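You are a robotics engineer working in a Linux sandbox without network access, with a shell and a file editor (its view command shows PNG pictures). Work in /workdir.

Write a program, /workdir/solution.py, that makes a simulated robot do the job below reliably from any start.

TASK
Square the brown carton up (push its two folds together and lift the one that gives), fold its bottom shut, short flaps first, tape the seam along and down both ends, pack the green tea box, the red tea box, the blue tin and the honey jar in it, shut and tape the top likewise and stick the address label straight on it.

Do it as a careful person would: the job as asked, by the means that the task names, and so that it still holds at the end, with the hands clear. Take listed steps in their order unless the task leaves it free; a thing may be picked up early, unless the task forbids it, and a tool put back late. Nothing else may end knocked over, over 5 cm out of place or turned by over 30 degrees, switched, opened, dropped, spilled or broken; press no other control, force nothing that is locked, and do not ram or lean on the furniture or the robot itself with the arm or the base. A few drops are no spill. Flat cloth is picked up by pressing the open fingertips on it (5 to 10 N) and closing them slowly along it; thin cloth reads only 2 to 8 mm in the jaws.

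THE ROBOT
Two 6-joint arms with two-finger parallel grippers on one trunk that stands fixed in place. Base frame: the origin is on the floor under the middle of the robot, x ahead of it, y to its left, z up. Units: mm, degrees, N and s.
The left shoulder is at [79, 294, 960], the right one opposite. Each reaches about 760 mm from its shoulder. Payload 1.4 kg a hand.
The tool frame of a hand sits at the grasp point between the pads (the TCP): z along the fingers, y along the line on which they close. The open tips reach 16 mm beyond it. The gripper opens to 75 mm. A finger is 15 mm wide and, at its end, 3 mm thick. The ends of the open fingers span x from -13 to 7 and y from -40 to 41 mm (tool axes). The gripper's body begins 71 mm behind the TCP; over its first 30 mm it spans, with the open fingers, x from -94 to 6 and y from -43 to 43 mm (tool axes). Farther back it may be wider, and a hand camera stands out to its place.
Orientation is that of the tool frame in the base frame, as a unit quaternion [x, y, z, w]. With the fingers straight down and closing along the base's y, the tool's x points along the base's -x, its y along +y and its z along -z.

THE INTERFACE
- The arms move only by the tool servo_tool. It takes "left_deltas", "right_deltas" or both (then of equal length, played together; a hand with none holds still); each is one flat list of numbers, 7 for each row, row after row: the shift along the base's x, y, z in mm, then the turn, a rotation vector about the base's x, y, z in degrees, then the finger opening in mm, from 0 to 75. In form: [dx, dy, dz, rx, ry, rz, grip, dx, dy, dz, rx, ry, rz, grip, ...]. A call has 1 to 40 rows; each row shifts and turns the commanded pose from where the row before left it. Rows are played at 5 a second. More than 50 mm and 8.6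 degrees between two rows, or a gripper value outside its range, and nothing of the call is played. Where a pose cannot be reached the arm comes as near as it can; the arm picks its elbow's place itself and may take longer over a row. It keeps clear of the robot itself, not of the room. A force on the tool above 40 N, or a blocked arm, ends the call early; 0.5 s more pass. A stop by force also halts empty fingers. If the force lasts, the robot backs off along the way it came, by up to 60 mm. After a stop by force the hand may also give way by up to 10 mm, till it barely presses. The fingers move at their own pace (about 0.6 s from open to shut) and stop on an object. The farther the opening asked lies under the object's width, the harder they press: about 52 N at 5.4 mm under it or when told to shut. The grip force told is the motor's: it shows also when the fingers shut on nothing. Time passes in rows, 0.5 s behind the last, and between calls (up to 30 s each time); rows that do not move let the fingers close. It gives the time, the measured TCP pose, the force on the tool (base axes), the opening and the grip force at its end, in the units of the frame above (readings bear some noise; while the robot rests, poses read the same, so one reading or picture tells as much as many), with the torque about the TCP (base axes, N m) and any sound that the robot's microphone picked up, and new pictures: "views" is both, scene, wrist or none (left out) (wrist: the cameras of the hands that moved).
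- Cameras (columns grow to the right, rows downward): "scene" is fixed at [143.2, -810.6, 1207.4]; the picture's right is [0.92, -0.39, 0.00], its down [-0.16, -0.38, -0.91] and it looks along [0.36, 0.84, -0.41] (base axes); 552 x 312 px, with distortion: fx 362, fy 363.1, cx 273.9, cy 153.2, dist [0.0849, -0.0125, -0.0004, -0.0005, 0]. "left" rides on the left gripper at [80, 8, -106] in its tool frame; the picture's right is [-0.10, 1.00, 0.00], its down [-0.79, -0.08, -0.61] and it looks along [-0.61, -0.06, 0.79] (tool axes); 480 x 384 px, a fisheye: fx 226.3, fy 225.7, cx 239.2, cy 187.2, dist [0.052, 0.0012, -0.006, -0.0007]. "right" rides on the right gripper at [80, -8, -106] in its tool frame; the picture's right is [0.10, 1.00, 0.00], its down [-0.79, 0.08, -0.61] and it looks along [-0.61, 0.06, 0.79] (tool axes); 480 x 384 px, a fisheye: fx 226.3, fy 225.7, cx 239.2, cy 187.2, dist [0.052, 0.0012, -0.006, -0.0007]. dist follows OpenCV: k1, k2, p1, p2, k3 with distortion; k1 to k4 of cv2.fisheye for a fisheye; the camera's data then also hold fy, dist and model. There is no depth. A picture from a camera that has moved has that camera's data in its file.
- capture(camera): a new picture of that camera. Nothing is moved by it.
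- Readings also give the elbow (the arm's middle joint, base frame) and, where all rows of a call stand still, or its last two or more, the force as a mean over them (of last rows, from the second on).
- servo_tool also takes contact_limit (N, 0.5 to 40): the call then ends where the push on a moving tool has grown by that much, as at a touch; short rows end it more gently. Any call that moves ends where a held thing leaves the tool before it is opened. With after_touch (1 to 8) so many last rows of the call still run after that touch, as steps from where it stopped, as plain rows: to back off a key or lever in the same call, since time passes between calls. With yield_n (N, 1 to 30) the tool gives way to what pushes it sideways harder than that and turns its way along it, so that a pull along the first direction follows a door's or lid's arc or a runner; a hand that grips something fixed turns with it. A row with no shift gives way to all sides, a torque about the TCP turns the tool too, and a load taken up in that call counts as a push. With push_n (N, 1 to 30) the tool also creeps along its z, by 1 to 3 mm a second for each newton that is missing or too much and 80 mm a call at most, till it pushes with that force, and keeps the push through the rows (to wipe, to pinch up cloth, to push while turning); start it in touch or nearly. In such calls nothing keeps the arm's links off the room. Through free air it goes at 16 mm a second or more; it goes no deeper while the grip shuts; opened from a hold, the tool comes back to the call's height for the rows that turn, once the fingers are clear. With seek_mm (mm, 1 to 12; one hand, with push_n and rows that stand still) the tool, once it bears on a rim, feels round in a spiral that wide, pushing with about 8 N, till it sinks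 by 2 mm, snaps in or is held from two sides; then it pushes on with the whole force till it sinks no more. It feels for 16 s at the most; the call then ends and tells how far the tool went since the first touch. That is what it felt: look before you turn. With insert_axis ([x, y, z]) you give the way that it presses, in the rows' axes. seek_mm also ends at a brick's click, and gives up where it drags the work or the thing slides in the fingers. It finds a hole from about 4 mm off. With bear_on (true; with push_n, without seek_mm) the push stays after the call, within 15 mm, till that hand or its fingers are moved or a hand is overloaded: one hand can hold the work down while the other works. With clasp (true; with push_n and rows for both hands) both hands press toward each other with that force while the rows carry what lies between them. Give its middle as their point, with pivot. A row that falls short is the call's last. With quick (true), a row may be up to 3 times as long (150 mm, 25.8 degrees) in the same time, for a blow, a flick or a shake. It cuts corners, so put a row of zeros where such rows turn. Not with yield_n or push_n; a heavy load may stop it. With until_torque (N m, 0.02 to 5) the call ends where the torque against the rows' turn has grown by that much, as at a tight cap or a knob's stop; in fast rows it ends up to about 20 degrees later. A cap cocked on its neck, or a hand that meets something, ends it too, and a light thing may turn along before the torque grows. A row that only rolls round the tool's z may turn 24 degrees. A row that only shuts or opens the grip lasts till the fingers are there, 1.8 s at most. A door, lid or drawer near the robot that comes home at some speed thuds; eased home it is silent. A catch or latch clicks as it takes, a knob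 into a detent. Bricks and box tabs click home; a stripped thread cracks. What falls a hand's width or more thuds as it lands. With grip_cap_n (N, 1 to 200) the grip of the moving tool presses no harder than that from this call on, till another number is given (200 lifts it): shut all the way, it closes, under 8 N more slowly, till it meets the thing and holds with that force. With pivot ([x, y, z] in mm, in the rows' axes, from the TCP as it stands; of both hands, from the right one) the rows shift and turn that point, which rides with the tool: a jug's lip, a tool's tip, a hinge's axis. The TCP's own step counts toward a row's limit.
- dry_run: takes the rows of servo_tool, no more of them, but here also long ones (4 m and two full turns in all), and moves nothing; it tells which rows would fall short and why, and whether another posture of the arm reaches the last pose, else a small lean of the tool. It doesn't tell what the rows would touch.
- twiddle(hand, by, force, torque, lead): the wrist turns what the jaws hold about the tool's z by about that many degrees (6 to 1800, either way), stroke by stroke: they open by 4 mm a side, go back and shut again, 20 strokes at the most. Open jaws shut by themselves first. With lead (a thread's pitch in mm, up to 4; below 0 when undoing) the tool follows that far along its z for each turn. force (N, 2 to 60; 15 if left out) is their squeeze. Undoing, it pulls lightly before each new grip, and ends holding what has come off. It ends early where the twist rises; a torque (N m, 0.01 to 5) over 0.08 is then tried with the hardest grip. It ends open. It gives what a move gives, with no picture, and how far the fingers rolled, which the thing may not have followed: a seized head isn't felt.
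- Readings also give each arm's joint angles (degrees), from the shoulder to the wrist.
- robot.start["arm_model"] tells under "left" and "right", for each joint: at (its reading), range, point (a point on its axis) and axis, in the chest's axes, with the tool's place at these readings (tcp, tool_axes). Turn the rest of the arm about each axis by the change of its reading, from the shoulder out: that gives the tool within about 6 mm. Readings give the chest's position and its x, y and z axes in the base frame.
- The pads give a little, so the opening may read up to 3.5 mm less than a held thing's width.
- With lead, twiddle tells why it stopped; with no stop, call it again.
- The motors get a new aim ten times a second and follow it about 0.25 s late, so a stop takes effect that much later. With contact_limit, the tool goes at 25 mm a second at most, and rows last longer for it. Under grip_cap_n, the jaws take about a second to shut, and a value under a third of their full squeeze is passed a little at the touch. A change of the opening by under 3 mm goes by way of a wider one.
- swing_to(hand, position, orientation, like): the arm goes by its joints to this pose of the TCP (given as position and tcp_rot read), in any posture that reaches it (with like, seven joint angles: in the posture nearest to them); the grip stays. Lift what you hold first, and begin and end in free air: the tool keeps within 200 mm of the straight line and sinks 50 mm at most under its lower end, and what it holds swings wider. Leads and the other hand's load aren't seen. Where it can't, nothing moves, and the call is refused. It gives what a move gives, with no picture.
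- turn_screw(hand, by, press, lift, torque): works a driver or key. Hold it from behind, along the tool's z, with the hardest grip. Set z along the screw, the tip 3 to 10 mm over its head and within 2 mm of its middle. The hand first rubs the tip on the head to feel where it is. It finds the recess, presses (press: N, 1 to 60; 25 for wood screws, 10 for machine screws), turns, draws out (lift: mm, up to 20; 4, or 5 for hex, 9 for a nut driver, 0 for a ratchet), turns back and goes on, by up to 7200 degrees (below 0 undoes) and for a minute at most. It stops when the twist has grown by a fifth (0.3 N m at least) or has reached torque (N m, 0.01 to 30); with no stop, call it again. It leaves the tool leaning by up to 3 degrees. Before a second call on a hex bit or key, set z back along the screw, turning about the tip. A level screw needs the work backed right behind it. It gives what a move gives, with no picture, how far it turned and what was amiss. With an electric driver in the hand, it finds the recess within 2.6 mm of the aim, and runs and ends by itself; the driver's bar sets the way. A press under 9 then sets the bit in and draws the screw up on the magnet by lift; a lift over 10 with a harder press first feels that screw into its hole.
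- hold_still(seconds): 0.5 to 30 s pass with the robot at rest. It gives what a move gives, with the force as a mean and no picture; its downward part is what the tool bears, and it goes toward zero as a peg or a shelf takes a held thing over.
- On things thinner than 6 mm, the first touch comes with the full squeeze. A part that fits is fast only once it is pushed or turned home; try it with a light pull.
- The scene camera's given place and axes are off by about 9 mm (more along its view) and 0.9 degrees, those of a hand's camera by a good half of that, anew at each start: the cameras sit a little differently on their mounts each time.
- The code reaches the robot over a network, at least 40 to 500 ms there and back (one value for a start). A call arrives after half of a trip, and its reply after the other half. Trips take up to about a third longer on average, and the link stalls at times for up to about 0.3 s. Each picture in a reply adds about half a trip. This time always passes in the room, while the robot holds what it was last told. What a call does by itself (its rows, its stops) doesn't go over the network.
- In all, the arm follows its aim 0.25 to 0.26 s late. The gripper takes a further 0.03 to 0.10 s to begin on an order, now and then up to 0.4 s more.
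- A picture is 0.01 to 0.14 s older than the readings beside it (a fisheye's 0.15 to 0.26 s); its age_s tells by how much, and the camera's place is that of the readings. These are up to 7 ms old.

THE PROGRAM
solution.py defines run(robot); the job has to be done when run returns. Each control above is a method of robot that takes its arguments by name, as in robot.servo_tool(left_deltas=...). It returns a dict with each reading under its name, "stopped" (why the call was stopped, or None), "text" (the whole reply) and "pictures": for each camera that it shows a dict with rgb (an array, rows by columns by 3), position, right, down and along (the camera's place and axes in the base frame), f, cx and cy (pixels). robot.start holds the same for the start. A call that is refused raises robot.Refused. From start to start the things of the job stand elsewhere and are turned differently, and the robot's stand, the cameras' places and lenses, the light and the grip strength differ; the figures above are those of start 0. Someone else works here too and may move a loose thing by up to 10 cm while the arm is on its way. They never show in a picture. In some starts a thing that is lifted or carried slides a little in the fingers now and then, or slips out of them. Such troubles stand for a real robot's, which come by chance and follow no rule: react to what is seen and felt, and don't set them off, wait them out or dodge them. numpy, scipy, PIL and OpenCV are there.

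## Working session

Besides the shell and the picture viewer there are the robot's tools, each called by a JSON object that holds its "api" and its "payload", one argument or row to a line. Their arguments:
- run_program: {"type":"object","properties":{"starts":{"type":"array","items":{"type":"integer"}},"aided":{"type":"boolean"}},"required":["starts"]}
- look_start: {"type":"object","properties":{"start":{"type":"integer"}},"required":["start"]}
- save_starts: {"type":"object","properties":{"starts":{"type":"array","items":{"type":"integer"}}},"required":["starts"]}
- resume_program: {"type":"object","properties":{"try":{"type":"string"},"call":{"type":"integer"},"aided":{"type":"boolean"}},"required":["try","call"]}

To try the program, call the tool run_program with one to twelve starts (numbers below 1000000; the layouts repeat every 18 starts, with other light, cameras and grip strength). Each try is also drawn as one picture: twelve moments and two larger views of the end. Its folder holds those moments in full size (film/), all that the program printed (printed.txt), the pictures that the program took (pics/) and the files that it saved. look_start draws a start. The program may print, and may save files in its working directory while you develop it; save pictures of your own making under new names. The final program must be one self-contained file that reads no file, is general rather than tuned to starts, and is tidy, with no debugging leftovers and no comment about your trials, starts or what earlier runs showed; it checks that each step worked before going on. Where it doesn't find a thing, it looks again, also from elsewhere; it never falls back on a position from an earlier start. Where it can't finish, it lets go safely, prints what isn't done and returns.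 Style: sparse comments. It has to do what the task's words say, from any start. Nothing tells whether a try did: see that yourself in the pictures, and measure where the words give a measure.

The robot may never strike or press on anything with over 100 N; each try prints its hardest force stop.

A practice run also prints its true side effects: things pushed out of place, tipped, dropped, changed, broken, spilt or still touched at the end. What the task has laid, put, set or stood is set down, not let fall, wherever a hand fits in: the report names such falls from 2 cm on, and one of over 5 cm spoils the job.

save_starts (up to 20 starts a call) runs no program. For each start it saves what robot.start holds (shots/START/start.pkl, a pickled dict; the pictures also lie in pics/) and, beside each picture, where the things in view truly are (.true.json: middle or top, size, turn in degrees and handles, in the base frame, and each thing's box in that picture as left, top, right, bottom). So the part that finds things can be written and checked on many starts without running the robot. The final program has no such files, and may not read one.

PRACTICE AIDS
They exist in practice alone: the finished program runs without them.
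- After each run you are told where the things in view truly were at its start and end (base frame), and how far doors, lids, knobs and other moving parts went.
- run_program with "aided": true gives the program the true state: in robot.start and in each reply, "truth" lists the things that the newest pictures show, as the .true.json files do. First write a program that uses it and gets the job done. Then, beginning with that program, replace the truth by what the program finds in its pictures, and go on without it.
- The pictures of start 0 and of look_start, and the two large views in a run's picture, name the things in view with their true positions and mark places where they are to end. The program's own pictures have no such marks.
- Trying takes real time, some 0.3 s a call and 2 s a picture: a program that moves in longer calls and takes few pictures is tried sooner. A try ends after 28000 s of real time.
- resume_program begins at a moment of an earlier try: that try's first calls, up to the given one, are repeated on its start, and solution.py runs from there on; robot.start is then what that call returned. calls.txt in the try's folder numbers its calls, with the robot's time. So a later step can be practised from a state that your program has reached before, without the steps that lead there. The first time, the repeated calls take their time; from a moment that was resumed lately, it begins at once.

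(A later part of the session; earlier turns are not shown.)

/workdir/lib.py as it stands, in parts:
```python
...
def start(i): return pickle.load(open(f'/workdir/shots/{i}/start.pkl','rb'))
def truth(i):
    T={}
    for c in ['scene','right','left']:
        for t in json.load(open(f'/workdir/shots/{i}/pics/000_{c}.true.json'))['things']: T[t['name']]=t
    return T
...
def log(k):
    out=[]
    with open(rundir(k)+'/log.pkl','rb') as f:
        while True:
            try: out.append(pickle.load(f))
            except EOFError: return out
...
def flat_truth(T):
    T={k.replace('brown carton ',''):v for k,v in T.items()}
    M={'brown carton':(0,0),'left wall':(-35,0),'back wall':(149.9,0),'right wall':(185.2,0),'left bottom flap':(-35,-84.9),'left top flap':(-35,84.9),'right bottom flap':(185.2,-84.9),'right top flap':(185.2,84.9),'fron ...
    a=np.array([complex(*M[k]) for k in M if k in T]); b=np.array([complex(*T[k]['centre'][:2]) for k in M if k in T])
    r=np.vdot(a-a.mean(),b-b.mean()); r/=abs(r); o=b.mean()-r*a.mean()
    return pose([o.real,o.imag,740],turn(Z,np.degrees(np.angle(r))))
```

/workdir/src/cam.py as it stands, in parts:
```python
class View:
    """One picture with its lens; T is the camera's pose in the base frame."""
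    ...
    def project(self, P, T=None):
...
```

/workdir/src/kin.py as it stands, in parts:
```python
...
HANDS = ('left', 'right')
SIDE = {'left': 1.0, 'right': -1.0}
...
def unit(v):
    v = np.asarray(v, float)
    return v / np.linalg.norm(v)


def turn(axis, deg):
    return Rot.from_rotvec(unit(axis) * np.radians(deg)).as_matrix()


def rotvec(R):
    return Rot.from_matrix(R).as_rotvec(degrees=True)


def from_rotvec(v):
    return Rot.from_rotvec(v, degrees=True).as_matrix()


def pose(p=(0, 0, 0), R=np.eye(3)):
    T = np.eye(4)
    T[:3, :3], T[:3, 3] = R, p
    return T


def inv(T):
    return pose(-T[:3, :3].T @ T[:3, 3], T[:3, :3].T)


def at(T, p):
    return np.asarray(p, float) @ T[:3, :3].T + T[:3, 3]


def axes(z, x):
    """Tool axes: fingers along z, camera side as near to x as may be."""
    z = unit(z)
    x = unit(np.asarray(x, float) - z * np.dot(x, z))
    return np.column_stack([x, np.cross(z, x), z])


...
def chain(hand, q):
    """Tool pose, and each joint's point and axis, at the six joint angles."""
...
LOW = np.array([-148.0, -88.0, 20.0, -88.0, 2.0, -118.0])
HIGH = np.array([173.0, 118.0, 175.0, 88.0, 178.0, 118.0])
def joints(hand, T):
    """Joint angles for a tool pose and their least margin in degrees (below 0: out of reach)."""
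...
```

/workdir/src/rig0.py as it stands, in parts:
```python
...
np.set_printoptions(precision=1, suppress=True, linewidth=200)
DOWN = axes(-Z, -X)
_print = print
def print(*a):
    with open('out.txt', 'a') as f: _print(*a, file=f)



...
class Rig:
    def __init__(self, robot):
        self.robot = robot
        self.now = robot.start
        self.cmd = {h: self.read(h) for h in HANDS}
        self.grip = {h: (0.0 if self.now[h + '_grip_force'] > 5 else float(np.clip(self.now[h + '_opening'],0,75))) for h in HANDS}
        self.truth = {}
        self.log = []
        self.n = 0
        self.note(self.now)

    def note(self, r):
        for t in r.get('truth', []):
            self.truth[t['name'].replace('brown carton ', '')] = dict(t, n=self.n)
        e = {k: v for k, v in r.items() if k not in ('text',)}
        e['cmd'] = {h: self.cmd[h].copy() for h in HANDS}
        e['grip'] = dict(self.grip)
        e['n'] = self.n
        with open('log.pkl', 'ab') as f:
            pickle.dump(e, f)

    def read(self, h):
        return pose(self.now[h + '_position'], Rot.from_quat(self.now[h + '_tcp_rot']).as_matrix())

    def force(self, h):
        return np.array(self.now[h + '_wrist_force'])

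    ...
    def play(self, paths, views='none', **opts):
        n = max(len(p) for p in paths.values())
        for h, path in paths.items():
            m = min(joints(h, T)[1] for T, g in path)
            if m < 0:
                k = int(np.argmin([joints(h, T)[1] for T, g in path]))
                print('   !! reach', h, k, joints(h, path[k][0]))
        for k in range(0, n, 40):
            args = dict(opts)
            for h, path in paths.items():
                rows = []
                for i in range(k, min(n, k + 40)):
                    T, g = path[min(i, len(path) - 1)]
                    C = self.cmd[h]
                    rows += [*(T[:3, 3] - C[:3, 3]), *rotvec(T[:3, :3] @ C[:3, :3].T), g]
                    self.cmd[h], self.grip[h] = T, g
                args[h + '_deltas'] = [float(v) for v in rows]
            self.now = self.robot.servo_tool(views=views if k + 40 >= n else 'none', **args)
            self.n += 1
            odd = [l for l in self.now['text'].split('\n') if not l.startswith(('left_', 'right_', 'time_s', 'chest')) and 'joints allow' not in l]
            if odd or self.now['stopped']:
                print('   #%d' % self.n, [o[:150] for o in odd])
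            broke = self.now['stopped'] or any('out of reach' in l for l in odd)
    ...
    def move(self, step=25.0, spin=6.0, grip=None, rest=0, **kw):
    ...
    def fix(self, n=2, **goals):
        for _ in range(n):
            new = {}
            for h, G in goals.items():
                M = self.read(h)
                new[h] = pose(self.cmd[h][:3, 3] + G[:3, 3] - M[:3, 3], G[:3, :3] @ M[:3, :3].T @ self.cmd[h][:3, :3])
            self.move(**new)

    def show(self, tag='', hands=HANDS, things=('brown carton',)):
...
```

View /workdir/v/a.png

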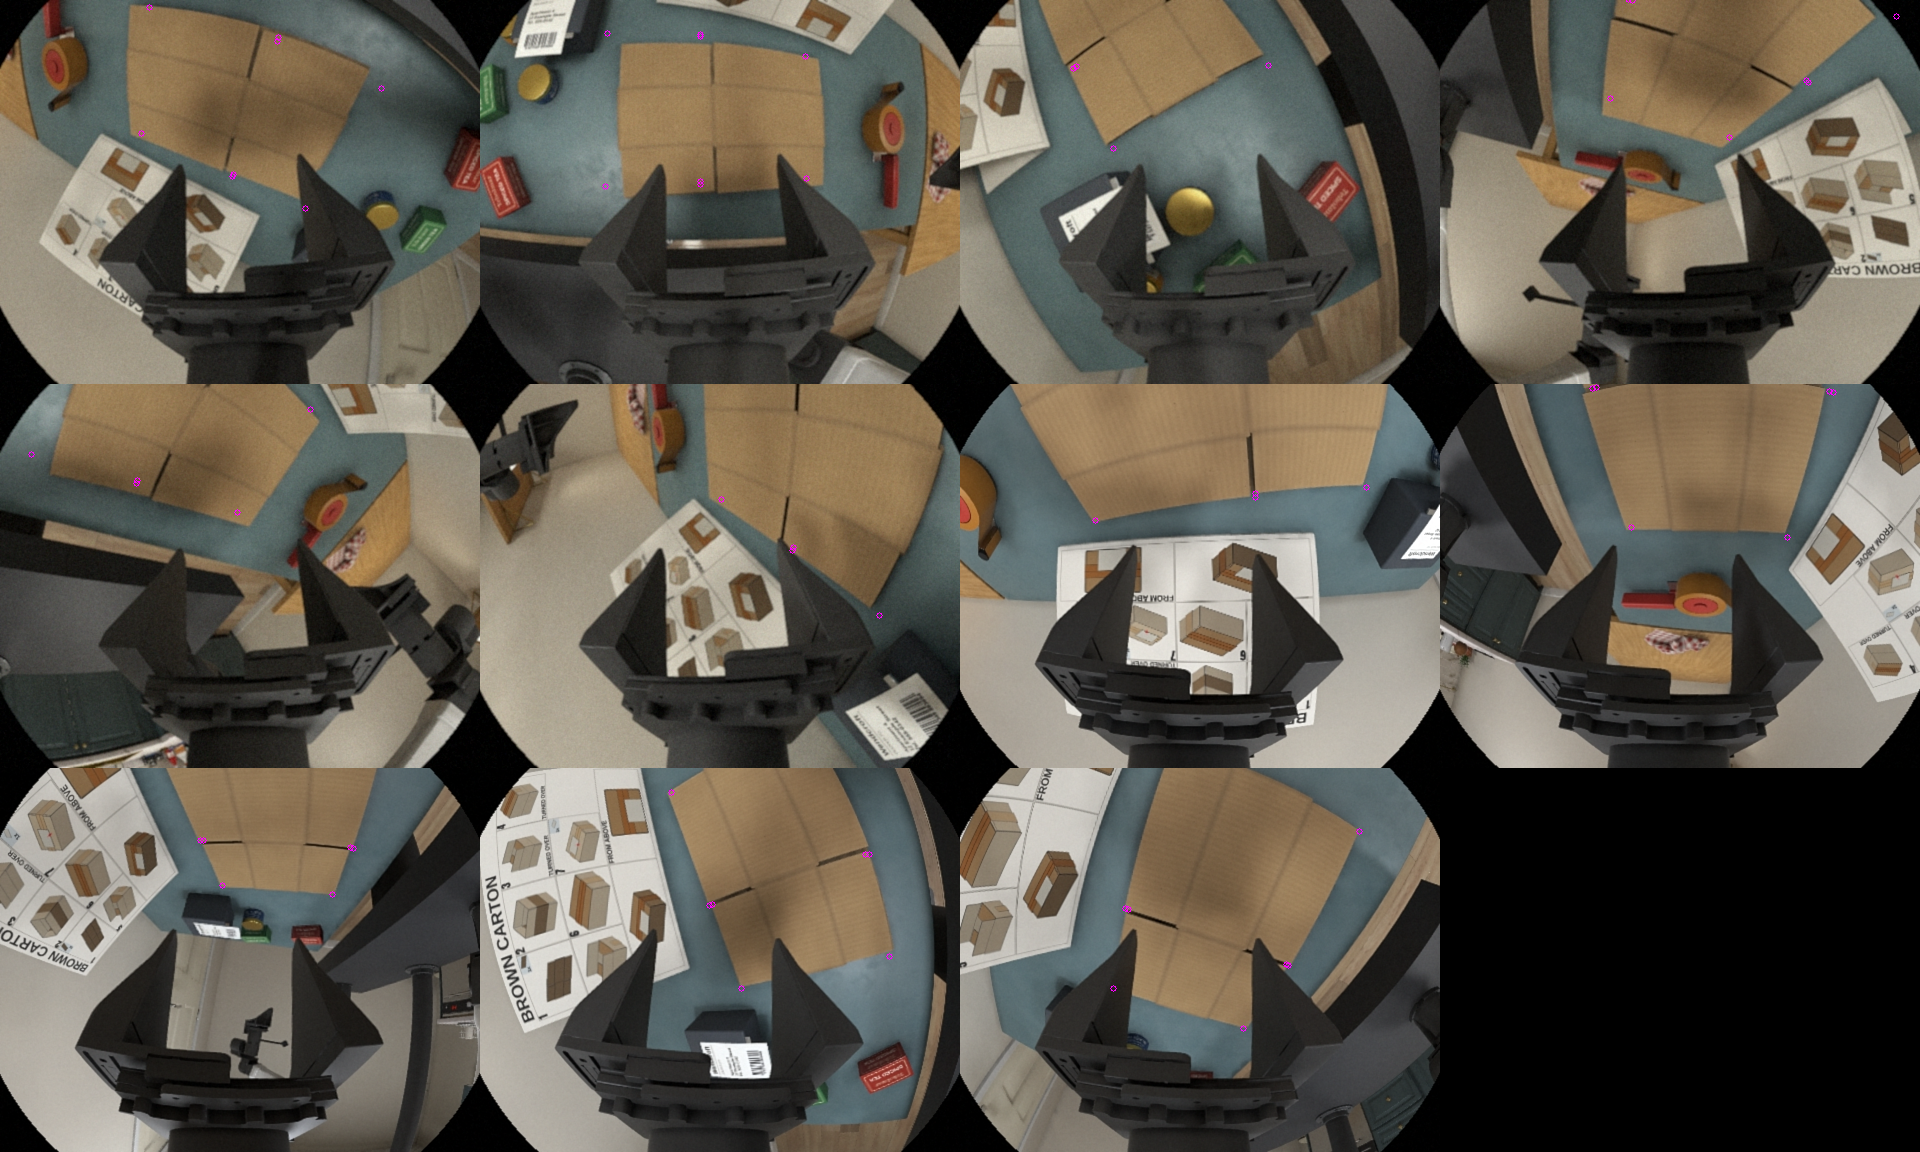

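```bash
cd /workdir; cat > cal1.py <<'EOF'
from lib import *
from scipy.optimize import least_squares
import sys
def outline(d):
    # d: long v, short v, left wall u, left flap u, right wall u, right flap u, slot l, slot r
    lv,sv,lw,lf,rw,rf,sl,sr=d
    zt=lambda u: np.interp(u,[-110,40],[7.2,12.4])
    segs=[]
    for s in (1,-1):
        segs+=[((50,s*lv),(250,s*lv),(0,s),14),((lf,s*56),(lf,s*116),(-1,0),5),((rf,s*58),(rf,s*120),(1,0),5)]
        segs+=[((sl,s*60),(sl,s*112),(1,0),4),((sr,s*60),(sr,s*112),(-1,0),4)]
    segs+=[((lw,-40),(lw,40),(-1,0),6),((rw,-42),(rw,42),(1,0),6)]
    P=[];N=[];K=[]
    for k,(a,b,n,m) in enumerate(segs):
        p=np.linspace(a,b,m); P.append(np.c_[p,zt(p[:,0])]); N+=[(*n,0)]*m; K+=[m==4]*m
    return np.vstack(P),np.array(N,float),np.array(K)
def measure(v,P,N,slot,reach):
    p=v.project(P); t=v.project(P+np.cross(Z,N))-p; n=np.c_[-t[:,1],t[:,0]]; n/=np.linalg.norm(n,axis=1,keepdims=True)
    n*=np.sign(((v.project(P+N)-p)*n).sum(1))[:,None]
    s=np.arange(-reach-9,reach+9.01,0.5)
    m=(p[:,None]+n[:,None]*s[None,:,None]).astype(np.float32)
    im=cv2.GaussianBlur(v.rgb.astype(np.float32),(0,0),0.7)
    c=cv2.remap(im,m[...,0],m[...,1],cv2.INTER_LINEAR)
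    f=c[...,0]-c[...,2]; tan=(f/(c.sum(-1)+20)>0.13)&(c[...,0]>70); teal=(c[...,1]>c[...,0]*1.1)&(c[...,1]>35)
    g=np.roll(f,2,1)-np.roll(f,-2,1)
    ok=np.roll(tan,5,1)&np.roll(tan,10,1)&(np.roll(teal,-6,1)|np.roll(teal,-17,1)|slot[:,None])&(np.abs(s)<=reach)
    k=np.argmax(g*ok,1); i=np.arange(len(p)); good=ok[i,k]&(g[i,k]>12)
    a,b,c_=g[i,k-1],g[i,k],g[i,np.minimum(k+1,len(s)-1)]
    off=s[k]+0.5*np.clip(0.5*(a-c_)/(a-2*b+c_-1e-6),-1,1)
    if reach>8: good&=~slot
    return p+n*off[:,None],n,good
def torque(h,q):
    T,p,a=chain(h,q)
    ms=[(1.5,(p[1]+p[2])/2,1),(1.0,(p[2]+p[3])/2,2),(0.5,p[3],3),(0.4,p[4],4),(0.7,at(T,[-44,0,-100]),5)]
    return np.array([sum(np.cross(c-p[j],[0,0,-9.81*m])@a[j] for m,c,k in ms if k>=j) for j in range(6)])/1000
def mount(h):
    p=start(0); v=View(p['pictures'][h]); return inv(pose(p[h+'_position'],Rot.from_quat(p[h+'_tcp_rot']).as_matrix()))@v.told
if __name__=='__main__':
  d0=np.array([127,122,-110,-107,260,257,37,43.])
  for st in (10,1,14):
    L=log((6,st)); Tt=truth(st)
    for e in L: Tt.update({t['name']:t for t in e['truth']})
    C=flat_truth(Tt)
    for h in HANDS:
        D=[]
        for e in L[1:]:
            if h in e['pictures']:
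                v=View(e['pictures'][h]); M=pose(e[h+'_position'],Rot.from_quat(e[h+'_tcp_rot']).as_matrix()); q=np.delete(e[h+'_joint angles'],2)
                D.append((v,q,inv(chain(h,q)[0])@v.told,torque(h,q)))
        def cam(x,dd):
            v,q,mt,tq=dd
            return chain(h,q+x[:6]+x[12:18]*tq)[0]@mt@pose(x[6:9],from_rotvec(x[9:12]))
        x=np.zeros(26); sig=np.r_[[2]*6,[4]*3,[.5]*3,[.3]*6,[3]*8]
        for reach in (25,20,10,5,4,3):
            P,N,K=outline(d0+x[18:]); ms=[]
            for dd in D:
                dd[0].T=cam(x,dd); ms.append(measure(dd[0],at(C,P),N@C[:3,:3].T,K,reach))
            def res(x):
                P=at(C,outline(d0+x[18:])[0])
                return np.concatenate([((dd[0].project(P,cam(x,dd))-m)*n).sum(1)[g] for dd,(m,n,g) in zip(D,ms)]+[x/sig])
            x=least_squares(res,x,loss='soft_l1',f_scale=max(1,reach/5),max_nfev=8).x
        r=res(x)[:-26]
        np.set_printoptions(precision=2)
        print(st,h,'n',len(r),'rms',r.std().round(2),'med',np.median(abs(r)).round(2),'dq',x[:6],'mount',x[6:12],'sag',x[12:18],'\n    dims',d0+x[18:], 'mount',D[0][2][:3,3])
        P=at(C,outline(d0+x[18:])[0])
        print('    per view',np.array([((dd[0].project(P,cam(x,dd))-m)*n).sum(1)[g].std() for dd,(m,n,g) in zip(D,ms)]))
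        print('    tcp err',np.array([chain(h,dd[1]+x[:6]+x[12:18]*dd[3])[0][:3,3]-chain(h,dd[1])[0][:3,3] for dd in D[:4]]).round().tolist())
EOF
python3 cal1.py
```

```text
10 left n 873 rms 0.61 med 0.38 dq [-0.49  0.43 -0.33  2.69  1.62 -2.4 ] mount [ 0.65  1.97 -2.94  0.08 -0.38 -0.13] sag [ 0.   -0.   -0.07  0.52  0.07  0.  ] 
    dims [ 130.2   122.   -116.1  -112.33  265.75  262.62   35.2    42.05] mount [  79.16    7.96 -105.79]
    per view [0.44 0.34 0.51 0.52 0.39 0.51 0.53 0.76 0.41 0.81 0.68 0.8  0.33 0.3  0.71 0.69]
    tcp err [[2.0, 13.0, -5.0], [1.0, 13.0, -4.0], [4.0, 11.0, 0.0], [6.0, 9.0, 1.0]]
10 right n 818 rms 0.42 med 0.25 dq [-0.06 -1.15  0.58 -0.87  0.02  1.05] mount [ 1.68 -1.26  2.51 -0.03  0.42  0.29] sag [-0.    0.07  0.03  0.72  0.34 -0.  ] 
    dims [ 126.91  122.   -111.12 -107.78  260.77  257.26   36.78   42.94] mount [  79.4    -7.38 -106.41]
    per view [0.46 0.29 0.27 0.4  0.82 0.51 0.2  0.51 0.38 0.34 0.29 0.31 0.32 0.34 0.27 0.36]
    tcp err [[2.0, 0.0, -1.0], [-1.0, 0.0, 0.0], [-1.0, -1.0, 0.0], [-1.0, 0.0, 0.0]]
1 left n 805 rms 0.75 med 0.45 dq [ 0.6  -2.01  1.41 -3.02  0.3  -0.99] mount [ 0.13  4.2   0.57 -0.08 -0.64 -0.33] sag [-0.    0.13 -0.04 -0.22  0.28  0.  ] 
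    dims [ 127.04  122.   -116.19 -112.35  256.73  253.87   32.49   39.24] mount [  78.87    7.69 -106.14]
    per view [0.51 1.06 0.72 0.39 0.87 0.73 0.45 0.63 0.5  0.75 0.37 0.64 0.41 2.04 0.59 0.7 ]
    tcp err [[-0.0, -8.0, 3.0], [-1.0, -6.0, 9.0], [-3.0, -5.0, 9.0], [-3.0, -8.0, 4.0]]
1 right n 730 rms 0.47 med 0.3 dq [ 0.28 -1.87  2.8  -2.09  0.48 -4.87] mount [-0.14 -2.57 -6.11 -0.18  0.31  0.02] sag [ 0.    0.09 -0.15  0.63 -0.17  0.  ] 
    dims [ 126.68  122.   -105.82 -102.61  263.95  260.68   41.01   47.29] mount [  79.78   -7.26 -106.3 ]
    per view [0.46 0.35 0.68 0.43 0.38 0.39 0.89 0.42 0.47 0.51 0.4  0.33 0.23 0.4  0.39 0.26]
    tcp err [[1.0, 2.0, -3.0], [3.0, 0.0, -2.0], [2.0, -2.0, 0.0], [1.0, -3.0, -3.0]]
14 left n 830 rms 0.83 med 0.48 dq [-0.78  1.47  0.02  2.96  0.03 -1.59] mount [ 4.55 -2.59 -0.7   0.4  -0.39 -0.27] sag [ 0.   -0.07 -0.2   0.73  0.8  -0.  ] 
    dims [ 130.88  122.   -107.56 -104.55  275.85  272.5    42.56   49.28] mount [  78.94    7.69 -106.42]
    per view [0.55 0.59 0.75 0.96 0.53 0.5  0.59 0.58 0.59 0.9  0.86 1.59 0.58 0.9  0.49 0.68]
    tcp err [[2.0, 11.0, -3.0], [5.0, 7.0, -5.0], [3.0, 9.0, -12.0], [6.0, 9.0, -5.0]]
14 right n 837 rms 0.84 med 0.45 dq [0.01 1.27 0.37 1.96 0.15 0.51] mount [-5.46  2.5  -5.38  0.56  0.38  0.6 ] sag [-0.   -0.11 -0.24  0.57 -1.88 -0.  ] 
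    dims [ 130.27  122.   -117.39 -114.28  262.89  259.8    33.71   40.08] mount [  80.22   -7.67 -106.33]
    per view [0.91 1.21 0.42 0.44 0.42 0.42 0.27 0.67 0.55 0.98 1.05 0.87 0.84 0.29 1.11 1.01]
    tcp err [[-1.0, 1.0, 5.0], [-3.0, 2.0, 6.0], [-5.0, -1.0, 2.0], [-3.0, -2.0, 4.0]]
```

```bash
cd /workdir; cat > cal2.py <<'EOF'
from cal1 import *
np.set_printoptions(precision=2)
d0=np.array([127,122,-111,-107.7,261,257.6,36.8,43.])
P0,N0,K=outline(d0)
G={'dq':[2]*6,'mount':[4]*3+[.5]*3,'sag':[.5]*6,'lash':[.5]*6,'dir':[.5]*6,'base':[5]*3+[1]*3,'gain':[2]*6,'lens':[2,3,3],'s2':[1]*12}
def build(st,h):
    L=log((6,st)); Tt=truth(st)
    for e in L: Tt.update({t['name']:t for t in e['truth']})
    C=flat_truth(Tt); D=[]
    for e0,e in zip(L,L[1:]):
        if h in e['pictures']:
            v=View(e['pictures'][h]); q=np.delete(e[h+'_joint angles'],2); v.f0=v.f; v.c0=v.c
            D.append((v,q,inv(chain(h,q)[0])@v.told,torque(h,q),np.sign(q-np.delete(e0[h+'_joint angles'],2))))
    return C,D
def fit(h,C,D,groups,ms=None,p0=None):
    sig=np.concatenate([G[g] for g in groups])
    def un(x):
        p={g:np.zeros(len(G[g])) for g in G};k=0
        for g in groups: p[g]=x[k:k+len(G[g])];k+=len(G[g])
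        return p
    def cam(p,dd):
        v,q,mt,tq,dr=dd
        v.f=v.f0*(1+p['lens'][0]/100); v.c=v.c0+p['lens'][1:]
        B=pose([60,300*SIDE[h],900]); a=np.radians(q-[20,30,80,50,90,0])
        return B@pose(p['base'][:3],from_rotvec(p['base'][3:]))@inv(B)@chain(h,q+p['dq']+p['sag']*tq+p['lash']*np.tanh(tq/.05)+p['dir']*dr+p['gain']*a+p['s2'][:6]*a*a+p['s2'][6:]*a**3)[0]@mt@pose(p['mount'][:3],from_rotvec(p['mount'][3:]))
    P=at(C,P0); x=np.zeros(len(sig)) if p0 is None else np.concatenate([p0[g] for g in groups])
    def res(x):
        p=un(x)
        return np.concatenate([((dd[0].project(P,cam(p,dd))-m)*n).sum(1)[g] for dd,(m,n,g) in zip(D,ms)]+[x/sig])
    for reach in ((25,20,10,5,3) if ms is None else (0,)):
        if reach:
            ms=[]
            for dd in D:
                dd[0].T=cam(un(x),dd); ms.append(measure(dd[0],P,N0@C[:3,:3].T,K,reach))
        x=least_squares(res,x,loss='soft_l1',f_scale=max(.7,reach/5),max_nfev=6).x
    r=res(x)[:-len(x)]
    return un(x),ms,r
for st in (10,1,14):
  for h in HANDS:
    C,D=build(st,h); p,ms,r=fit(h,C,D,['dq','mount','base'])
    s=f'{st} {h} '
    for ex in ([],['sag'],['lash'],['dir'],['base'],['gain'],['lens'],['gain','s2'],['base','lash','dir'],['base','lens']):
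        p1,_,r=fit(h,C,D,['dq','mount']+ex,ms,p); s+=f' {"+".join(ex)}:{np.abs(r).mean():.2f}'
    print(s)
    p1,_,r=fit(h,C,D,list(G)[:-1],ms,p); print('   all',np.abs(r).mean().round(2),*[f'{k}{v.round(1)}' for k,v in p1.items() if k!='s2'])
EOF
time python3 cal2.py
```

```text
10 left  :2.33 sag:2.68 lash:1.97 dir:2.43 base:0.41 gain:2.11 lens:2.28 gain+s2:2.42 base+lash+dir:0.25 base+lens:0.37
   all 0.21 dq[ 0.1  0.3  0.7  2.2  1.1 -2. ] mount[ 0.6  1.4 -0.7  0.2 -0.3 -0.1] sag[-0.   0.  -0.   0.1 -0.   0. ] lash[0.  0.  0.  0.2 0.1 0. ] dir[-0.1 -0.  -0.  -0.  -0.  -0. ] base[12.  -4.5 -1.9 -0.1 -0.8 -0. ] gain[ 0.  -0.1 -0.4 -0.4 -0.3 -0.1] lens[-0.4 -0.4 -1.8]
10 right  :0.47 sag:0.30 lash:0.39 dir:0.40 base:0.42 gain:0.34 lens:0.46 gain+s2:0.31 base+lash+dir:0.25 base+lens:0.41
   all 0.19 dq[-0.   0.5 -0.3 -0.7  0.1  1. ] mount[ 1.4 -2.4  3.2 -0.1  0.4  0.4] sag[ 0.  -0.   0.   0.5  0.1 -0. ] lash[ 0.   0.  -0.   0.1  0.   0. ] dir[-0.1  0.   0.  -0.   0.   0. ] base[-2.7 -0.7 -1.   0.  -0.6 -0. ] gain[-0.2  0.2 -0.1  0.1 -0.2 -0. ] lens[-0.2 -0.1 -0.6]
1 left  :1.81 sag:2.45 lash:1.92 dir:1.99 base:0.54 gain:1.85 lens:1.76 gain+s2:1.70 base+lash+dir:0.34 base+lens:0.51
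   all 0.27 dq[-0.2  1.7 -0.8 -3.4  0.3 -1.3] mount[ 0.3 -0.3  8.4 -0.3 -0.7 -0.2] sag[ 0.  -0.2  0.2  0.1 -0.2 -0. ] lash[ 0.   0.1 -0.1 -0.1  0.2  0. ] dir[-0.1 -0.  -0.1 -0.1 -0.  -0.1] base[-17.3  -2.6   0.2   0.1  -0.2   0. ] gain[-0.1  1.  -0.5 -0.6  0.   0.1] lens[-0.9  0.4  0.3]
1 right  :0.64 sag:1.05 lash:0.77 dir:0.50 base:0.41 gain:0.73 lens:0.69 gain+s2:0.76 base+lash+dir:0.26 base+lens:0.41
   all 0.23 dq[ 0.2  0.4 -1.  -0.1  0.5 -4.8] mount[ 1.  -5.4 -3.6 -0.3  0.1 -0.2] sag[0.  0.  0.  0.2 0.1 0. ] lash[ 0.   0.   0.   0.1  0.1 -0. ] dir[-0.1  0.   0.   0.  -0.1 -0.1] base[-4.6  3.2 -1.5  0.3 -0.8  0. ] gain[-0.1  0.3  0.3 -0.7 -0.2  0. ] lens[ 0.  -0.6  0.4]
14 left  :2.27 sag:4.59 lash:2.40 dir:2.37 base:0.42 gain:1.96 lens:2.27 gain+s2:1.19 base+lash+dir:0.30 base+lens:0.41
   all 0.25 dq[-0.4  1.  -1.3  3.3 -0.2 -1.3] mount[ 5.7 -0.9 -1.1  0.2 -0.2 -0.2] sag[-0.  -0.   0.1  0.5  0.6  0. ] lash[-0.   0.1 -0.1  0.1  0.2  0. ] dir[-0.1 -0.   0.   0.1 -0.  -0.1] base[11.8  2.3  0.3  0.1 -0.6  0.1] gain[0.2 0.5 0.4 0.2 0.4 0.1] lens[0.4 1.  0.5]
14 right  :1.42 sag:2.48 lash:1.43 dir:1.30 base:0.46 gain:0.93 lens:1.21 gain+s2:0.93 base+lash+dir:0.22 base+lens:0.44
   all 0.21 dq[ 0.1  1.1 -0.3  2.5  0.1  0.9] mount[-5.8  2.6 -6.4  0.1  0.3  0.4] sag[-0.  -0.   0.   0.1  0.   0. ] lash[ 0.  -0.1 -0.   0.1  0.1  0. ] dir[-0.1  0.   0.  -0.   0.   0. ] base[10.3 -2.1 -6.1 -0.1 -1.   0.1] gain[-0.   0.1 -0.1 -0.1 -0.  -0. ] lens[ 0.1 -0.  -0. ]
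real	0m39.240s
user	1m6.431s
sys	0m0.354s
```

```bash
cd /workdir; python3 - <<'EOF'
s=open('cal2.py').read()
s=s[:s.index('for st in (10,1,14):')]+'''
if __name__=='__main__':
  out={}
  for st in (10,1,14):
    for h in HANDS:
      C,D=build(st,h); G['lash']=[.1]*6; G['dir']=[.1]*6; p,ms,r=fit(h,C,D,['dq','mount','base','lash','dir'])
      out[st,h]=p
      s0=start(st); q=np.delete(s0[h+'_joint angles'],2); B=pose([60,300*SIDE[h],900])
      T=B@pose(p['base'][:3],from_rotvec(p['base'][3:]))@inv(B)@chain(h,q+p['dq'])[0]
      print(st,h,np.abs(r).mean().round(2),'start err',T[:3,3]-s0[h+'_position'],*[f'{k}{p[k].round(1)}' for k in ('dq','mount','base')])
  pickle.dump(out,open('cal.pkl','wb'))
'''
open('cal2.py','w').write(s)
s=open('src/rig0.py').read()
s=s.replace("def __init__(self, robot):","def __init__(self, robot, st):\n        cal = pickle.load(open('/workdir/cal.pkl','rb')); self.dq = {h: cal[st,h]['dq'] for h in HANDS}\n        self.B = {h: pose([60,300*SIDE[h],900])@pose(cal[st,h]['base'][:3],from_rotvec(cal[st,h]['base'][3:]))@pose([-60,-300*SIDE[h],-900]) for h in HANDS}\n        self.off = {h: np.eye(4) for h in HANDS}")
s=s.replace("return pose(self.now[h + '_position'], Rot.from_quat(self.now[h + '_tcp_rot']).as_matrix())","""return self.B[h] @ chain(h, np.delete(self.now[h + '_joint angles'], 2) + self.dq[h])[0]

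    def q(self, h, T):
        q, m = joints(h, inv(self.B[h]) @ T)
        q = q - self.dq[h]
        return q, min(np.min(q - LOW), np.min(HIGH - q), m + 6)

    def raw(self, h, T):
        return chain(h, self.q(h, T)[0])[0]""")
s=s.replace("joints(h, T)[1]","self.q(h, T)[1]").replace("joints(h, path[k][0])","self.q(h, path[k][0])")
s=s.replace("""                    C = self.cmd[h]
                    rows += [*(T[:3, 3] - C[:3, 3]), *rotvec(T[:3, :3] @ C[:3, :3].T), g]""","""                    C, N = self.raw(h, self.cmd[h]), self.raw(h, T)
                    rows += [*(N[:3, 3] - C[:3, 3]), *rotvec(N[:3, :3] @ C[:3, :3].T), g]""")
s=s.replace("e['grip'] =","e['pose'] = {h: self.read(h) for h in HANDS}\n        e['grip'] =")
s+='''

def sd(a): return np.sin(np.radians(a))
def cd(a): return np.cos(np.radians(a))
'''
open('src/rig0.py','w').write(s)
EOF
python3 cal2.py
cat > exp/e1.py <<'EOF'

def run(robot):
    g = Rig(robot, 10)
    c = g.truth['brown carton']
    C = pose([c['centre'][0], c['centre'][1], 740], turn(Z, c['yaw']))   # x = u (right), y = v (away)
    u, v = C[:3, 0], C[:3, 1]
    def L(pu, pw, tilt, out=0): return pose(at(C, [pu, 0, pw]), turn(v, -tilt) @ turn(u, out) @ axes(-Z, -v))
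    tipL = pose([3, 0, -16]); tipR = pose([3, 39, -16])
    g.move(left=L(-125, 60, 0)@tipL, right=L(285, 60, -35, 10)@tipR, grip={'left': 0, 'right': 75}, views='scene')
    g.fix(left=L(-125, 30, 0)@tipL, right=L(280, 30, -35, 10)@tipR); g.show('above')
    for z in (6, 3, 0, -3):
        g.move(left=L(-122, z, 0)@tipL, right=L(280, z, -35, 10)@tipR, step=6); g.show(z)
    for pu in range(262, 215, -8):
        g.move(right=L(pu, -1, -35, 10)@tipR, step=3); g.show(pu)
    g.move(left=g.cmd['left'], right=g.cmd['right'], views='both'); g.show()
    for a in range(5, 50, 5):
        g.move(right=L(110+150*cd(a)-35, 150*sd(a), -35, 10+a/5)@tipR, step=5); g.show(a)
    g.move(left=g.cmd['left'], right=g.cmd['right'], views='both'); g.show()
EOF
./mk exp/e1.py
```

```text
10 left 0.25 start err [ 2.71  5.19 -2.27] dq[ 0.2  1.1 -0.2  2.7  1.2 -2. ] mount[ 1.   3.2 -4.4 -0.1 -0.3 -0.1] base[11.6 -3.8 -3.1 -0.1 -0.8 -0. ]
10 right 0.26 start err [-1.45  2.   -1.36] dq[ 0.   0.6 -0.5 -0.3  0.   0.9] mount[ 1.7 -1.7  1.6 -0.2  0.3  0.4] base[-2.6 -0.8 -2.7  0.1 -0.6  0. ]
1 left 0.34 start err [-0.25 -7.87 -1.1 ] dq[-0.3  1.9 -1.1 -3.   0.1 -1.3] mount[-0.5  1.9  2.  -0.2 -0.7 -0.2] base[-15.9  -2.2   1.7  -0.4  -0.7   0.1]
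1 right 0.25 start err [-0.34  0.58 -0.79] dq[ 0.2  0.5  0.1 -1.1  0.4 -4.9] mount[ 1.4 -4.  -5.7 -0.2  0.1 -0.1] base[-3.7  3.2 -0.7  0.2 -0.7  0. ]
14 left 0.3 start err [1.6  6.33 0.06] dq[-0.2  1.5 -0.2  3.2 -0.1 -1.4] mount[ 5.3  0.3 -2.4  0.1 -0.4 -0.3] base[14.   0.2 -0.4 -0.2 -0.8  0.1]
14 right 0.19 start err [ 1.07 -4.93 -1.57] dq[ 0.2  1.  -0.2  2.1  0.1  0.8] mount[-5.5  1.8 -4.8  0.2  0.2  0.5] base[ 9.1 -2.3 -1.7 -0.1 -0.6  0. ]
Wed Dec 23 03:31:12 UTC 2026
```

{"api": "run_program", "payload": {
  "starts": [10],
  "aided": true
}}

```text
start 10: the program ran to its end; ended at 32 s after 24 calls; force stops 0; side effects: parcel right is still touched; parcel left is still touched; picture: runs/007_start10/film.png
truly, at the start (base frame, mm): brown carton middle [362.0, -166.0, 742.0], turned -84.0 degrees; green tea box middle [391.0, 185.0, 760.0], turned -161.0 degrees; brown carton inside top [318.0, -170.0, 818.0], turned -84.0 degrees; red tea box middle [238.0, 136.0, 760.0], turned 26.0 degrees; blue tin middle [400.0, 80.0, 760.0], turned 10.0 degrees; honey jar middle [506.0, 158.0, 760.0], turned -4.0 degrees; address label middle [484.0, 60.0, 815.0], turned -90.0 degrees; brown carton left bottom flap middle [274.0, -140.0, 748.0], turned to 0.0 degrees (shut 90.0, open 0.0); brown carton left wall middle [359.0, -131.0, 748.0], turned to 2.0 degrees (shut 90.0, open 0.0); brown carton front bottom flap middle [274.0, -175.0, 742.0], turned to 0.0 degrees (shut 90.0, open 0.0); label feeder middle [510.0, 60.0, 777.0], turned -90.0 degrees; brown carton left top flap middle [443.0, -122.0, 748.0], turned to 0.0 degrees (shut 90.0, open 0.0); brown carton front top flap middle [451.0, -156.0, 742.0], turned to 0.0 degrees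 (shut 90.0, open 0.0); brown carton back bottom flap middle [290.0, -324.0, 751.0], turned to 0.0 degrees (shut 90.0, open 0.0); brown carton back wall middle [378.0, -315.0, 751.0], turned to 178.0 degrees (shut 90.0, open 0.0); brown carton right bottom flap middle [298.0, -359.0, 744.0], turned to -0.0 degrees (shut 90.0, open 0.0)
truly, at the end (base frame, mm): brown carton middle [358.0, -136.0, 777.0], turned -83.0 degrees; green tea box middle [391.0, 185.0, 760.0], turned -161.0 degrees; brown carton inside top [311.0, -117.0, 850.0], turned -83.0 degrees; red tea box middle [238.0, 136.0, 760.0], turned 26.0 degrees; blue tin middle [400.0, 80.0, 760.0], turned 10.0 degrees; honey jar middle [506.0, 158.0, 760.0], turned -4.0 degrees; address label middle [484.0, 60.0, 815.0], turned -90.0 degrees; brown carton right wall middle [381.0, -309.0, 840.0], turned to 2.0 degrees (shut 90.0, open 0.0); brown carton left wall middle [354.0, -101.0, 772.0], turned to 2.0 degrees (shut 90.0, open 0.0); brown carton back wall middle [376.0, -274.0, 834.0], turned to 178.0 degrees (shut 90.0, open 0.0); brown carton right bottom flap middle [296.0, -320.0, 839.0], turned to -0.0 degrees (shut 90.0, open 0.0); brown carton right top flap middle [465.0, -298.0, 839.0], turned to -0.0 degrees (shut 90.0, open 0.0); brown carton left bottom flap middle [269.0, -112.0, 772.0], turned to 0.0 degrees (shut 90.0, open 0.0); brown carton left top flap middle [438.0, -90.0, 772.0], turned to 0.0 degrees (shut 90.0, open 0.0); brown carton back bottom flap middle [288.0, -285.0, 834.0], turned to 0.0 degrees (shut 90.0, open 0.0); brown carton back top flap middle [464.0, -263.0, 834.0], turned to 0.0 degrees (shut 90.0, open 0.0)
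truly, parts that move: brown carton left bottom flap turns from 90 (shut) to 0 (open) degrees: 0 at the start, 0 to 0 on the way, 0 at the end; brown carton left wall turns from 90 (shut) to 0 (open) degrees: 2 at the start, 2 to 2 on the way, 2 at the end; brown carton front bottom flap turns from 90 (shut) to 0 (open) degrees: 0 at the start, 0 to 0 on the way, 0 at the end; brown carton left top flap turns from 90 (shut) to 0 (open) degrees: 0 at the start, 0 to 0 on the way, 0 at the end; brown carton front top flap turns from 90 (shut) to 0 (open) degrees: 0 at the start, 0 to 0 on the way, 0 at the end; brown carton back bottom flap turns from 90 (shut) to 0 (open) degrees: 0 at the start, 0 to 0 on the way, 0 at the end; brown carton back wall turns from 90 (shut) to 0 (open) degrees: 178 at the start, 178 to 178 on the way, 178 at the end; brown carton right bottom flap turns from 90 (shut) to 0 (open) degrees: -0 at the start, -0 to -0 on the way, -0 at the end
```

```bash
cd /workdir; ./last; ./pv 3 1 '0[1-9]*'
```

```text
runs/007_start10 03:32:41
#3 t6 above | l [345 -43 786] e[ 3 -1 4] F[0 0 0] o0 | r [ 381 -421 803] e[-2 -1 1] F[-4 3 1] o75 | ton [362, -166, 742] y-84.0 t0 bw178 lw2 rw2
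#4 t8 6 | l [346 -44 765] e[-0 1 3] F[-1 2 0] o0 | r [ 384 -422 782] e[ 0 -1 1] F[-0 0 1] o75 | ton [362, -166, 742] y-84.0 t0 bw178 lw2 rw2
#5 t8 3 | l [349 -45 764] e[ 2 -0 5] F[ 3 -3 -0] o0 | r [ 384 -423 779] e[ 1 -1 1] F[ 0 -0 1] o75 | ton [362, -166, 742] y-84.0 t0 bw178 lw2 rw2
#6 t9 0 | l [347 -45 760] e[1 0 4] F[-0 1 -0] o0 | r [ 384 -422 777] e[ 1 -0 2] F[ 1 -1 0] o75 | ton [362, -166, 742] y-84.0 t0 bw178 lw2 rw2
#7 t10 -3 | l [348 -45 757] e[ 1 -0 4] F[ 1 1 -0] o0 | r [ 385 -423 776] e[ 2 -1 4] F[-0 1 2] o75 | ton [362, -166, 742] y-84.0 t0 bw178 lw2 rw2
#8 t12 262 | l [348 -45 757] e[ 1 -0 4] F[ 1 1 -0] o0 | r [ 385 -413 776] e[ 4 -9 2] F[ 1 -3 2] o75 | ton [362, -166, 742] y-84.0 t0 bw178 lw2 rw2
#9 t14 254 | l [348 -45 757] e[ 1 -0 4] F[ 0 -1 0] o0 | r [ 385 -404 776] e[ 5 -8 2] F[ 0 -4 3] o75 | ton [362, -166, 742] y-84.0 t0 bw178 lw2 rw2
#10 t15 246 | l [348 -45 757] e[ 1 -0 4] F[1 0 1] o0 | r [ 384 -396 775] e[ 5 -8 2] F[ 1 -4 3] o75 | ton [362, -163, 742] y-84.0 t0 bw178 lw2 rw2
#11 t16 238 | l [348 -45 757] e[ 1 -0 4] F[-0 0 0] o0 | r [ 383 -389 776] e[ 4 -8 2] F[ 1 -3 2] o75 | ton [361, -156, 742] y-84.0 t0 bw178 lw2 rw2
#12 t17 230 | l [347 -44 757] e[1 1 4] F[0 0 0] o0 | r [ 383 -385 775] e[ 5 -13 2] F[ 1 -5 2] o75 | ton [361, -153, 742] y-84.0 t0 bw178 lw2 rw2
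#13 t19 222 | l [346 -41 757] e[-0 4 4] F[ 3 -2 -1] o0 | r [ 385 -381 775] e[ 7 -17 1] F[ 2 -5 2] o75 | ton [360, -151, 742] y-83.0 t0 bw178 lw2 rw2
#14 t19 | l [346 -41 757] e[-0 4 4] F[0 0 2] o0 | r [ 384 -382 775] e[ 7 -17 1] F[ 0 -4 4] o75 | ton [360, -151, 742] y-83.0 t0 bw178 lw2 rw2
#15 t21 5 | l [345 -40 757] e[-1 5 4] F[2 1 1] o0 | r [ 382 -380 781] e[ 5 -14 -7] F[ 2 -3 -1] o75 | ton [359, -149, 744] y-84.0 t1 bw178 lw2 rw2
#16 t22 10 | l [345 -40 757] e[-1 5 4] F[1 0 1] o0 | r [ 381 -379 794] e[ 5 -14 -6] F[ 1 -3 -1] o75 | ton [359, -149, 748] y-84.0 t3 bw178 lw2 rw2
#17 t24 15 | l [345 -39 757] e[-1 6 4] F[0 1 1] o0 | r [ 382 -377 808] e[ 6 -15 -5] F[ 2 -4 -2] o75 | ton [359, -148, 752] y-83.0 t5 bw178 lw2 rw2
#18 t25 20 | l [345 -39 757] e[-1 6 4] F[0 2 2] o0 | r [ 382 -375 821] e[ 7 -17 -5] F[ 1 -4 0] o75 | ton [359, -147, 756] y-83.0 t7 bw178 lw2 rw2
#19 t26 25 | l [344 -38 757] e[-2 7 4] F[0 1 2] o0 | r [ 383 -372 831] e[ 8 -18 -7] F[ 1 -4 0] o75 | ton [359, -145, 759] y-83.0 t9 bw178 lw2 rw2
#20 t27 30 | l [344 -36 757] e[-3 9 4] F[1 1 2] o0 | r [ 382 -366 842] e[ 9 -19 -7] F[ 2 -3 -0] o75 | ton [359, -143, 763] y-83.0 t11 bw178 lw2 rw2
#21 t29 35 | l [343 -34 757] e[-3 11 4] F[1 1 1] o0 | r [ 379 -354 855] e[ 6 -14 -5] F[ 2 -3 0] o75 | ton [358, -140, 770] y-83.0 t15 bw178 lw2 rw2
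#22 t30 40 | l [343 -34 757] e[-3 11 4] F[1 2 2] o0 | r [ 380 -348 868] e[ 8 -16 -3] F[ 1 -5 0] o75 | ton [358, -139, 774] y-83.0 t17 bw178 lw2 rw2
#23 t31 45 | l [343 -33 757] e[-3 12 4] F[1 0 1] o0 | r [ 381 -342 878] e[ 11 -19 -2] F[ 1 -3 0] o75 | ton [358, -136, 777] y-83.0 t19 bw178 lw2 rw2
#24 t32 | l [343 -33 757] e[-3 12 4] F[0 1 2] o0 | r [ 381 -342 878] e[ 11 -19 -2] F[ 1 -4 0] o75 | ton [358, -136, 777] y-83.0 t19 bw178 lw2 rw2
```

View /workdir/v/a.png

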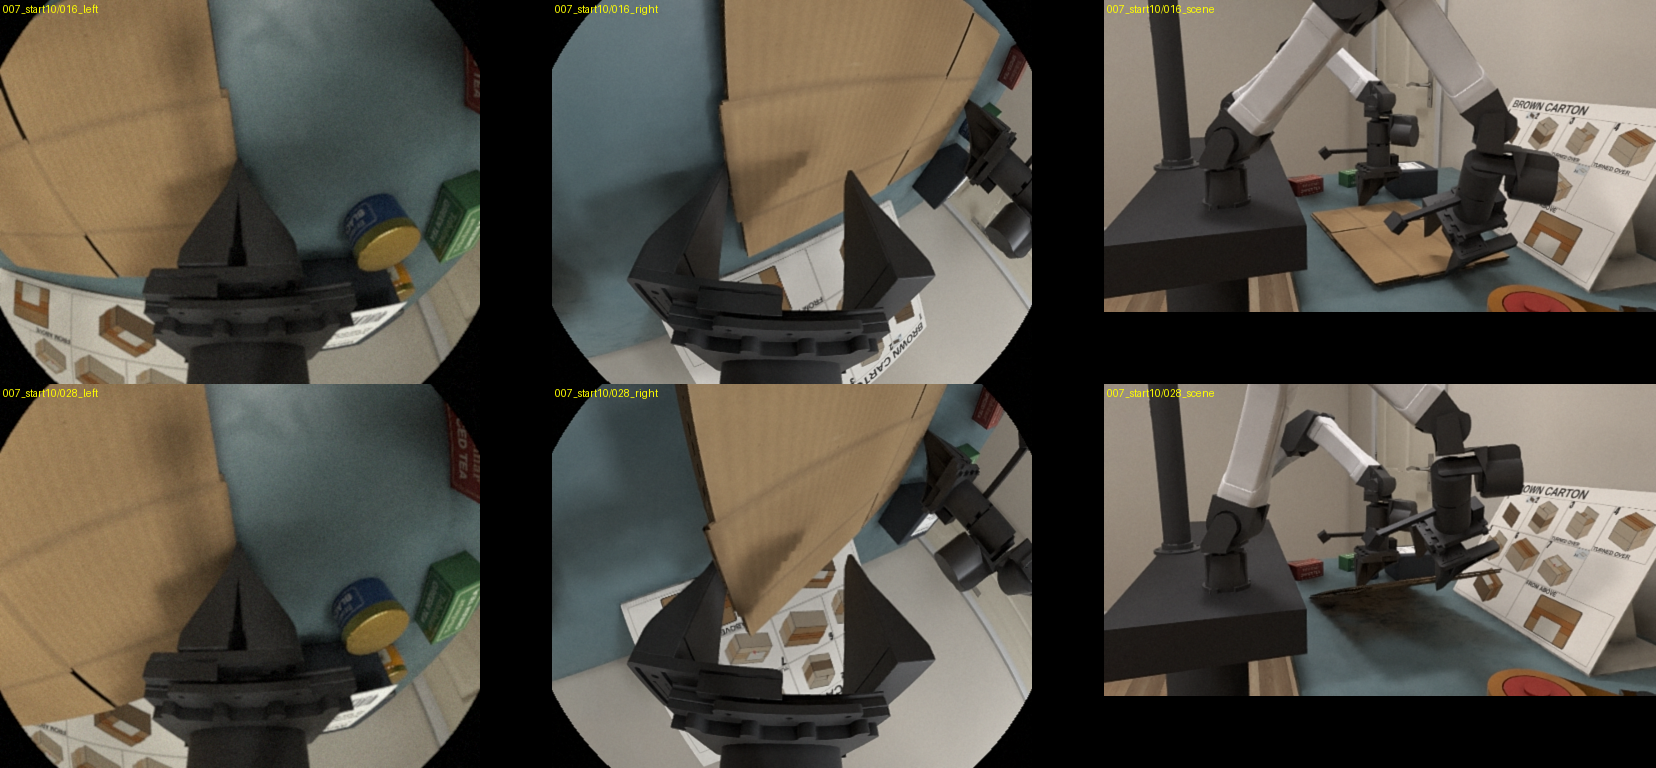

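```bash
cd /workdir; python3 -c "
from lib import *
np.set_printoptions(precision=2)
L=log(7); cal=pickle.load(open('cal.pkl','rb'))
for h in HANDS:
  p=cal[10,h]; B=pose([60,300*SIDE[h],900]); B=B@pose(p['base'][:3],from_rotvec(p['base'][3:]))@inv(B)
  for e in L[2::3]:
    q=np.delete(e[h+'_joint angles'],2); qc=joints(h,inv(B)@e['cmd'][h])[0]-p['dq']
    T,P,A=chain(h,q); F=np.array(e[h+'_wrist_force']); M=np.array(e[h+'_moment'])
    tau=np.array([A[j]@(np.cross(T[:3,3]-P[j],F)/1000+M) for j in range(6)])
    print(h,e['n'],'dq',q-qc,'tau',tau)
"
```

```text
left 2 dq [-0.34 -0.52 -0.03 -0.2   0.03 -0.19] tau [ 0.1  -0.31 -0.22 -0.03 -0.08  0.03]
left 5 dq [-0.24 -0.52 -0.16  0.2  -0.13 -0.22] tau [-0.32 -0.73 -1.47 -1.04  0.12  0.12]
left 8 dq [-0.15 -0.48 -0.19  0.39 -0.13 -0.22] tau [-0.56  0.2   0.23  0.13  0.19 -0.04]
left 11 dq [-0.15 -0.48 -0.19  0.39 -0.13 -0.22] tau [ 0.    0.1   0.16  0.15  0.03 -0.06]
left 14 dq [-0.15 -0.48 -0.09  1.19  0.37 -0.22] tau [-0.23 -0.91 -0.46  0.02  0.04  0.  ]
left 17 dq [-0.15 -0.48 -0.09  1.69  0.67 -0.22] tau [-0.37 -0.26 -0.01  0.12  0.09  0.01]
left 20 dq [-0.15 -0.48 -0.09  2.49  1.07 -0.32] tau [-0.62 -0.59 -0.19  0.14  0.17 -0.04]
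left 23 dq [-0.25 -0.48  0.01  2.99  1.37 -0.42] tau [-0.58 -0.47 -0.41 -0.15  0.19  0.02]
right 2 dq [-0.21 -0.86  0.39 -0.28  0.39  0.19] tau [-0.31 -0.44 -0.49 -0.18  0.07 -0.03]
right 5 dq [ 0.01 -0.13 -0.29  0.14  0.11  0.03] tau [-0.06 -0.4  -0.36 -0.09  0.   -0.04]
right 8 dq [-0.61 -0.12 -1.05 -0.01  0.71 -0.32] tau [-0.94 -1.28 -1.16 -0.34  0.27 -0.09]
right 11 dq [-0.59 -0.49 -0.46 -0.53  0.84 -0.41] tau [-0.84 -1.31 -1.33 -0.44  0.21 -0.12]
right 14 dq [-1.31 -0.55 -0.98 -1.09  1.73 -0.92] tau [-1.19 -1.45 -1.14 -0.16  0.31 -0.06]
right 17 dq [-0.74  0.38 -0.96 -1.69  2.56 -0.49] tau [-0.94 -0.15 -1.2  -0.99  0.51 -0.25]
right 20 dq [-0.95  0.71 -1.1  -2.29  2.98 -1.31] tau [-0.98 -0.28 -1.01 -0.75  0.52 -0.21]
right 23 dq [-1.04  0.06 -1.06 -2.26  2.87 -1.05] tau [-1.07 -0.34 -0.88 -0.59  0.47 -0.18]
```

```bash
cd /workdir; python3 - <<'EOF'
s=open('src/rig0.py').read()
s=s.replace("    def force(self, h):","""    def loaded(self, h, T, F, point=None, M=(0, 0, 0)):
        q = joints(h, inv(self.B[h]) @ T)[0]
        _, P, A = chain(h, q)
        point = at(inv(self.B[h]), T[:3, 3] if point is None else point)
        tau = (A * (np.cross(point - P, F) / 1000 + M)).sum(1)
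        return self.B[h] @ chain(h, q + np.degrees(tau / KP))[0]

    def force(self, h):""")
s=s.replace("DOWN = axes(-Z, -X)","DOWN = axes(-Z, -X)\nKP = np.array([80., 80, 80, 10, 10, 10])")
open('src/rig0.py','w').write(s)
EOF
cat > exp/e1.py <<'EOF'

def run(robot):
    g = Rig(robot, 10)
    c = g.truth['brown carton']
    C = pose([c['centre'][0], c['centre'][1], 740], turn(Z, c['yaw']))   # x = u (right), y = v (away)
    u, v = C[:3, 0], C[:3, 1]
    def L(pu, pw, tilt, out=0): return pose(at(C, [pu, 0, pw]), turn(v, -tilt) @ turn(u, out) @ axes(-Z, -v))
    tipL = pose([3, 0, -16]); tipR = pose([3, 39, -16])
    g.move(left=L(-125, 60, 10)@tipL, right=L(285, 60, -35, 10)@tipR, grip={'left': 0, 'right': 75}, views='scene')
    g.move(left=L(-120, -5, 10)@tipL, right=L(275, -2, -35, 10)@tipR, step=15); g.show()
    def both(F, a=2, lift=0, views='none'):
        A, B = L(-113, -5, 10), L(110+150*cd(a)-2, 150*sd(a)-6+lift, -35, 10+a/5)
        d = unit(B[:3,3]-A[:3,3])
        g.move(left=g.loaded('left', A@tipL, u*F*0.9, A[:3,3]), right=g.loaded('right', B@tipR, -d*F, B[:3,3]), step=8, views=views); g.show((F,a))
    both(3); both(6); both(6, lift=20)
    for F in range(8, 32, 2):
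        both(F, lift=20)
        if g.truth['left wall']['now'] > 8: break
    both(F, lift=20, views='both')
EOF
./mk exp/e1.py
```

```text
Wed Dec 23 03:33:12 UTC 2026
```

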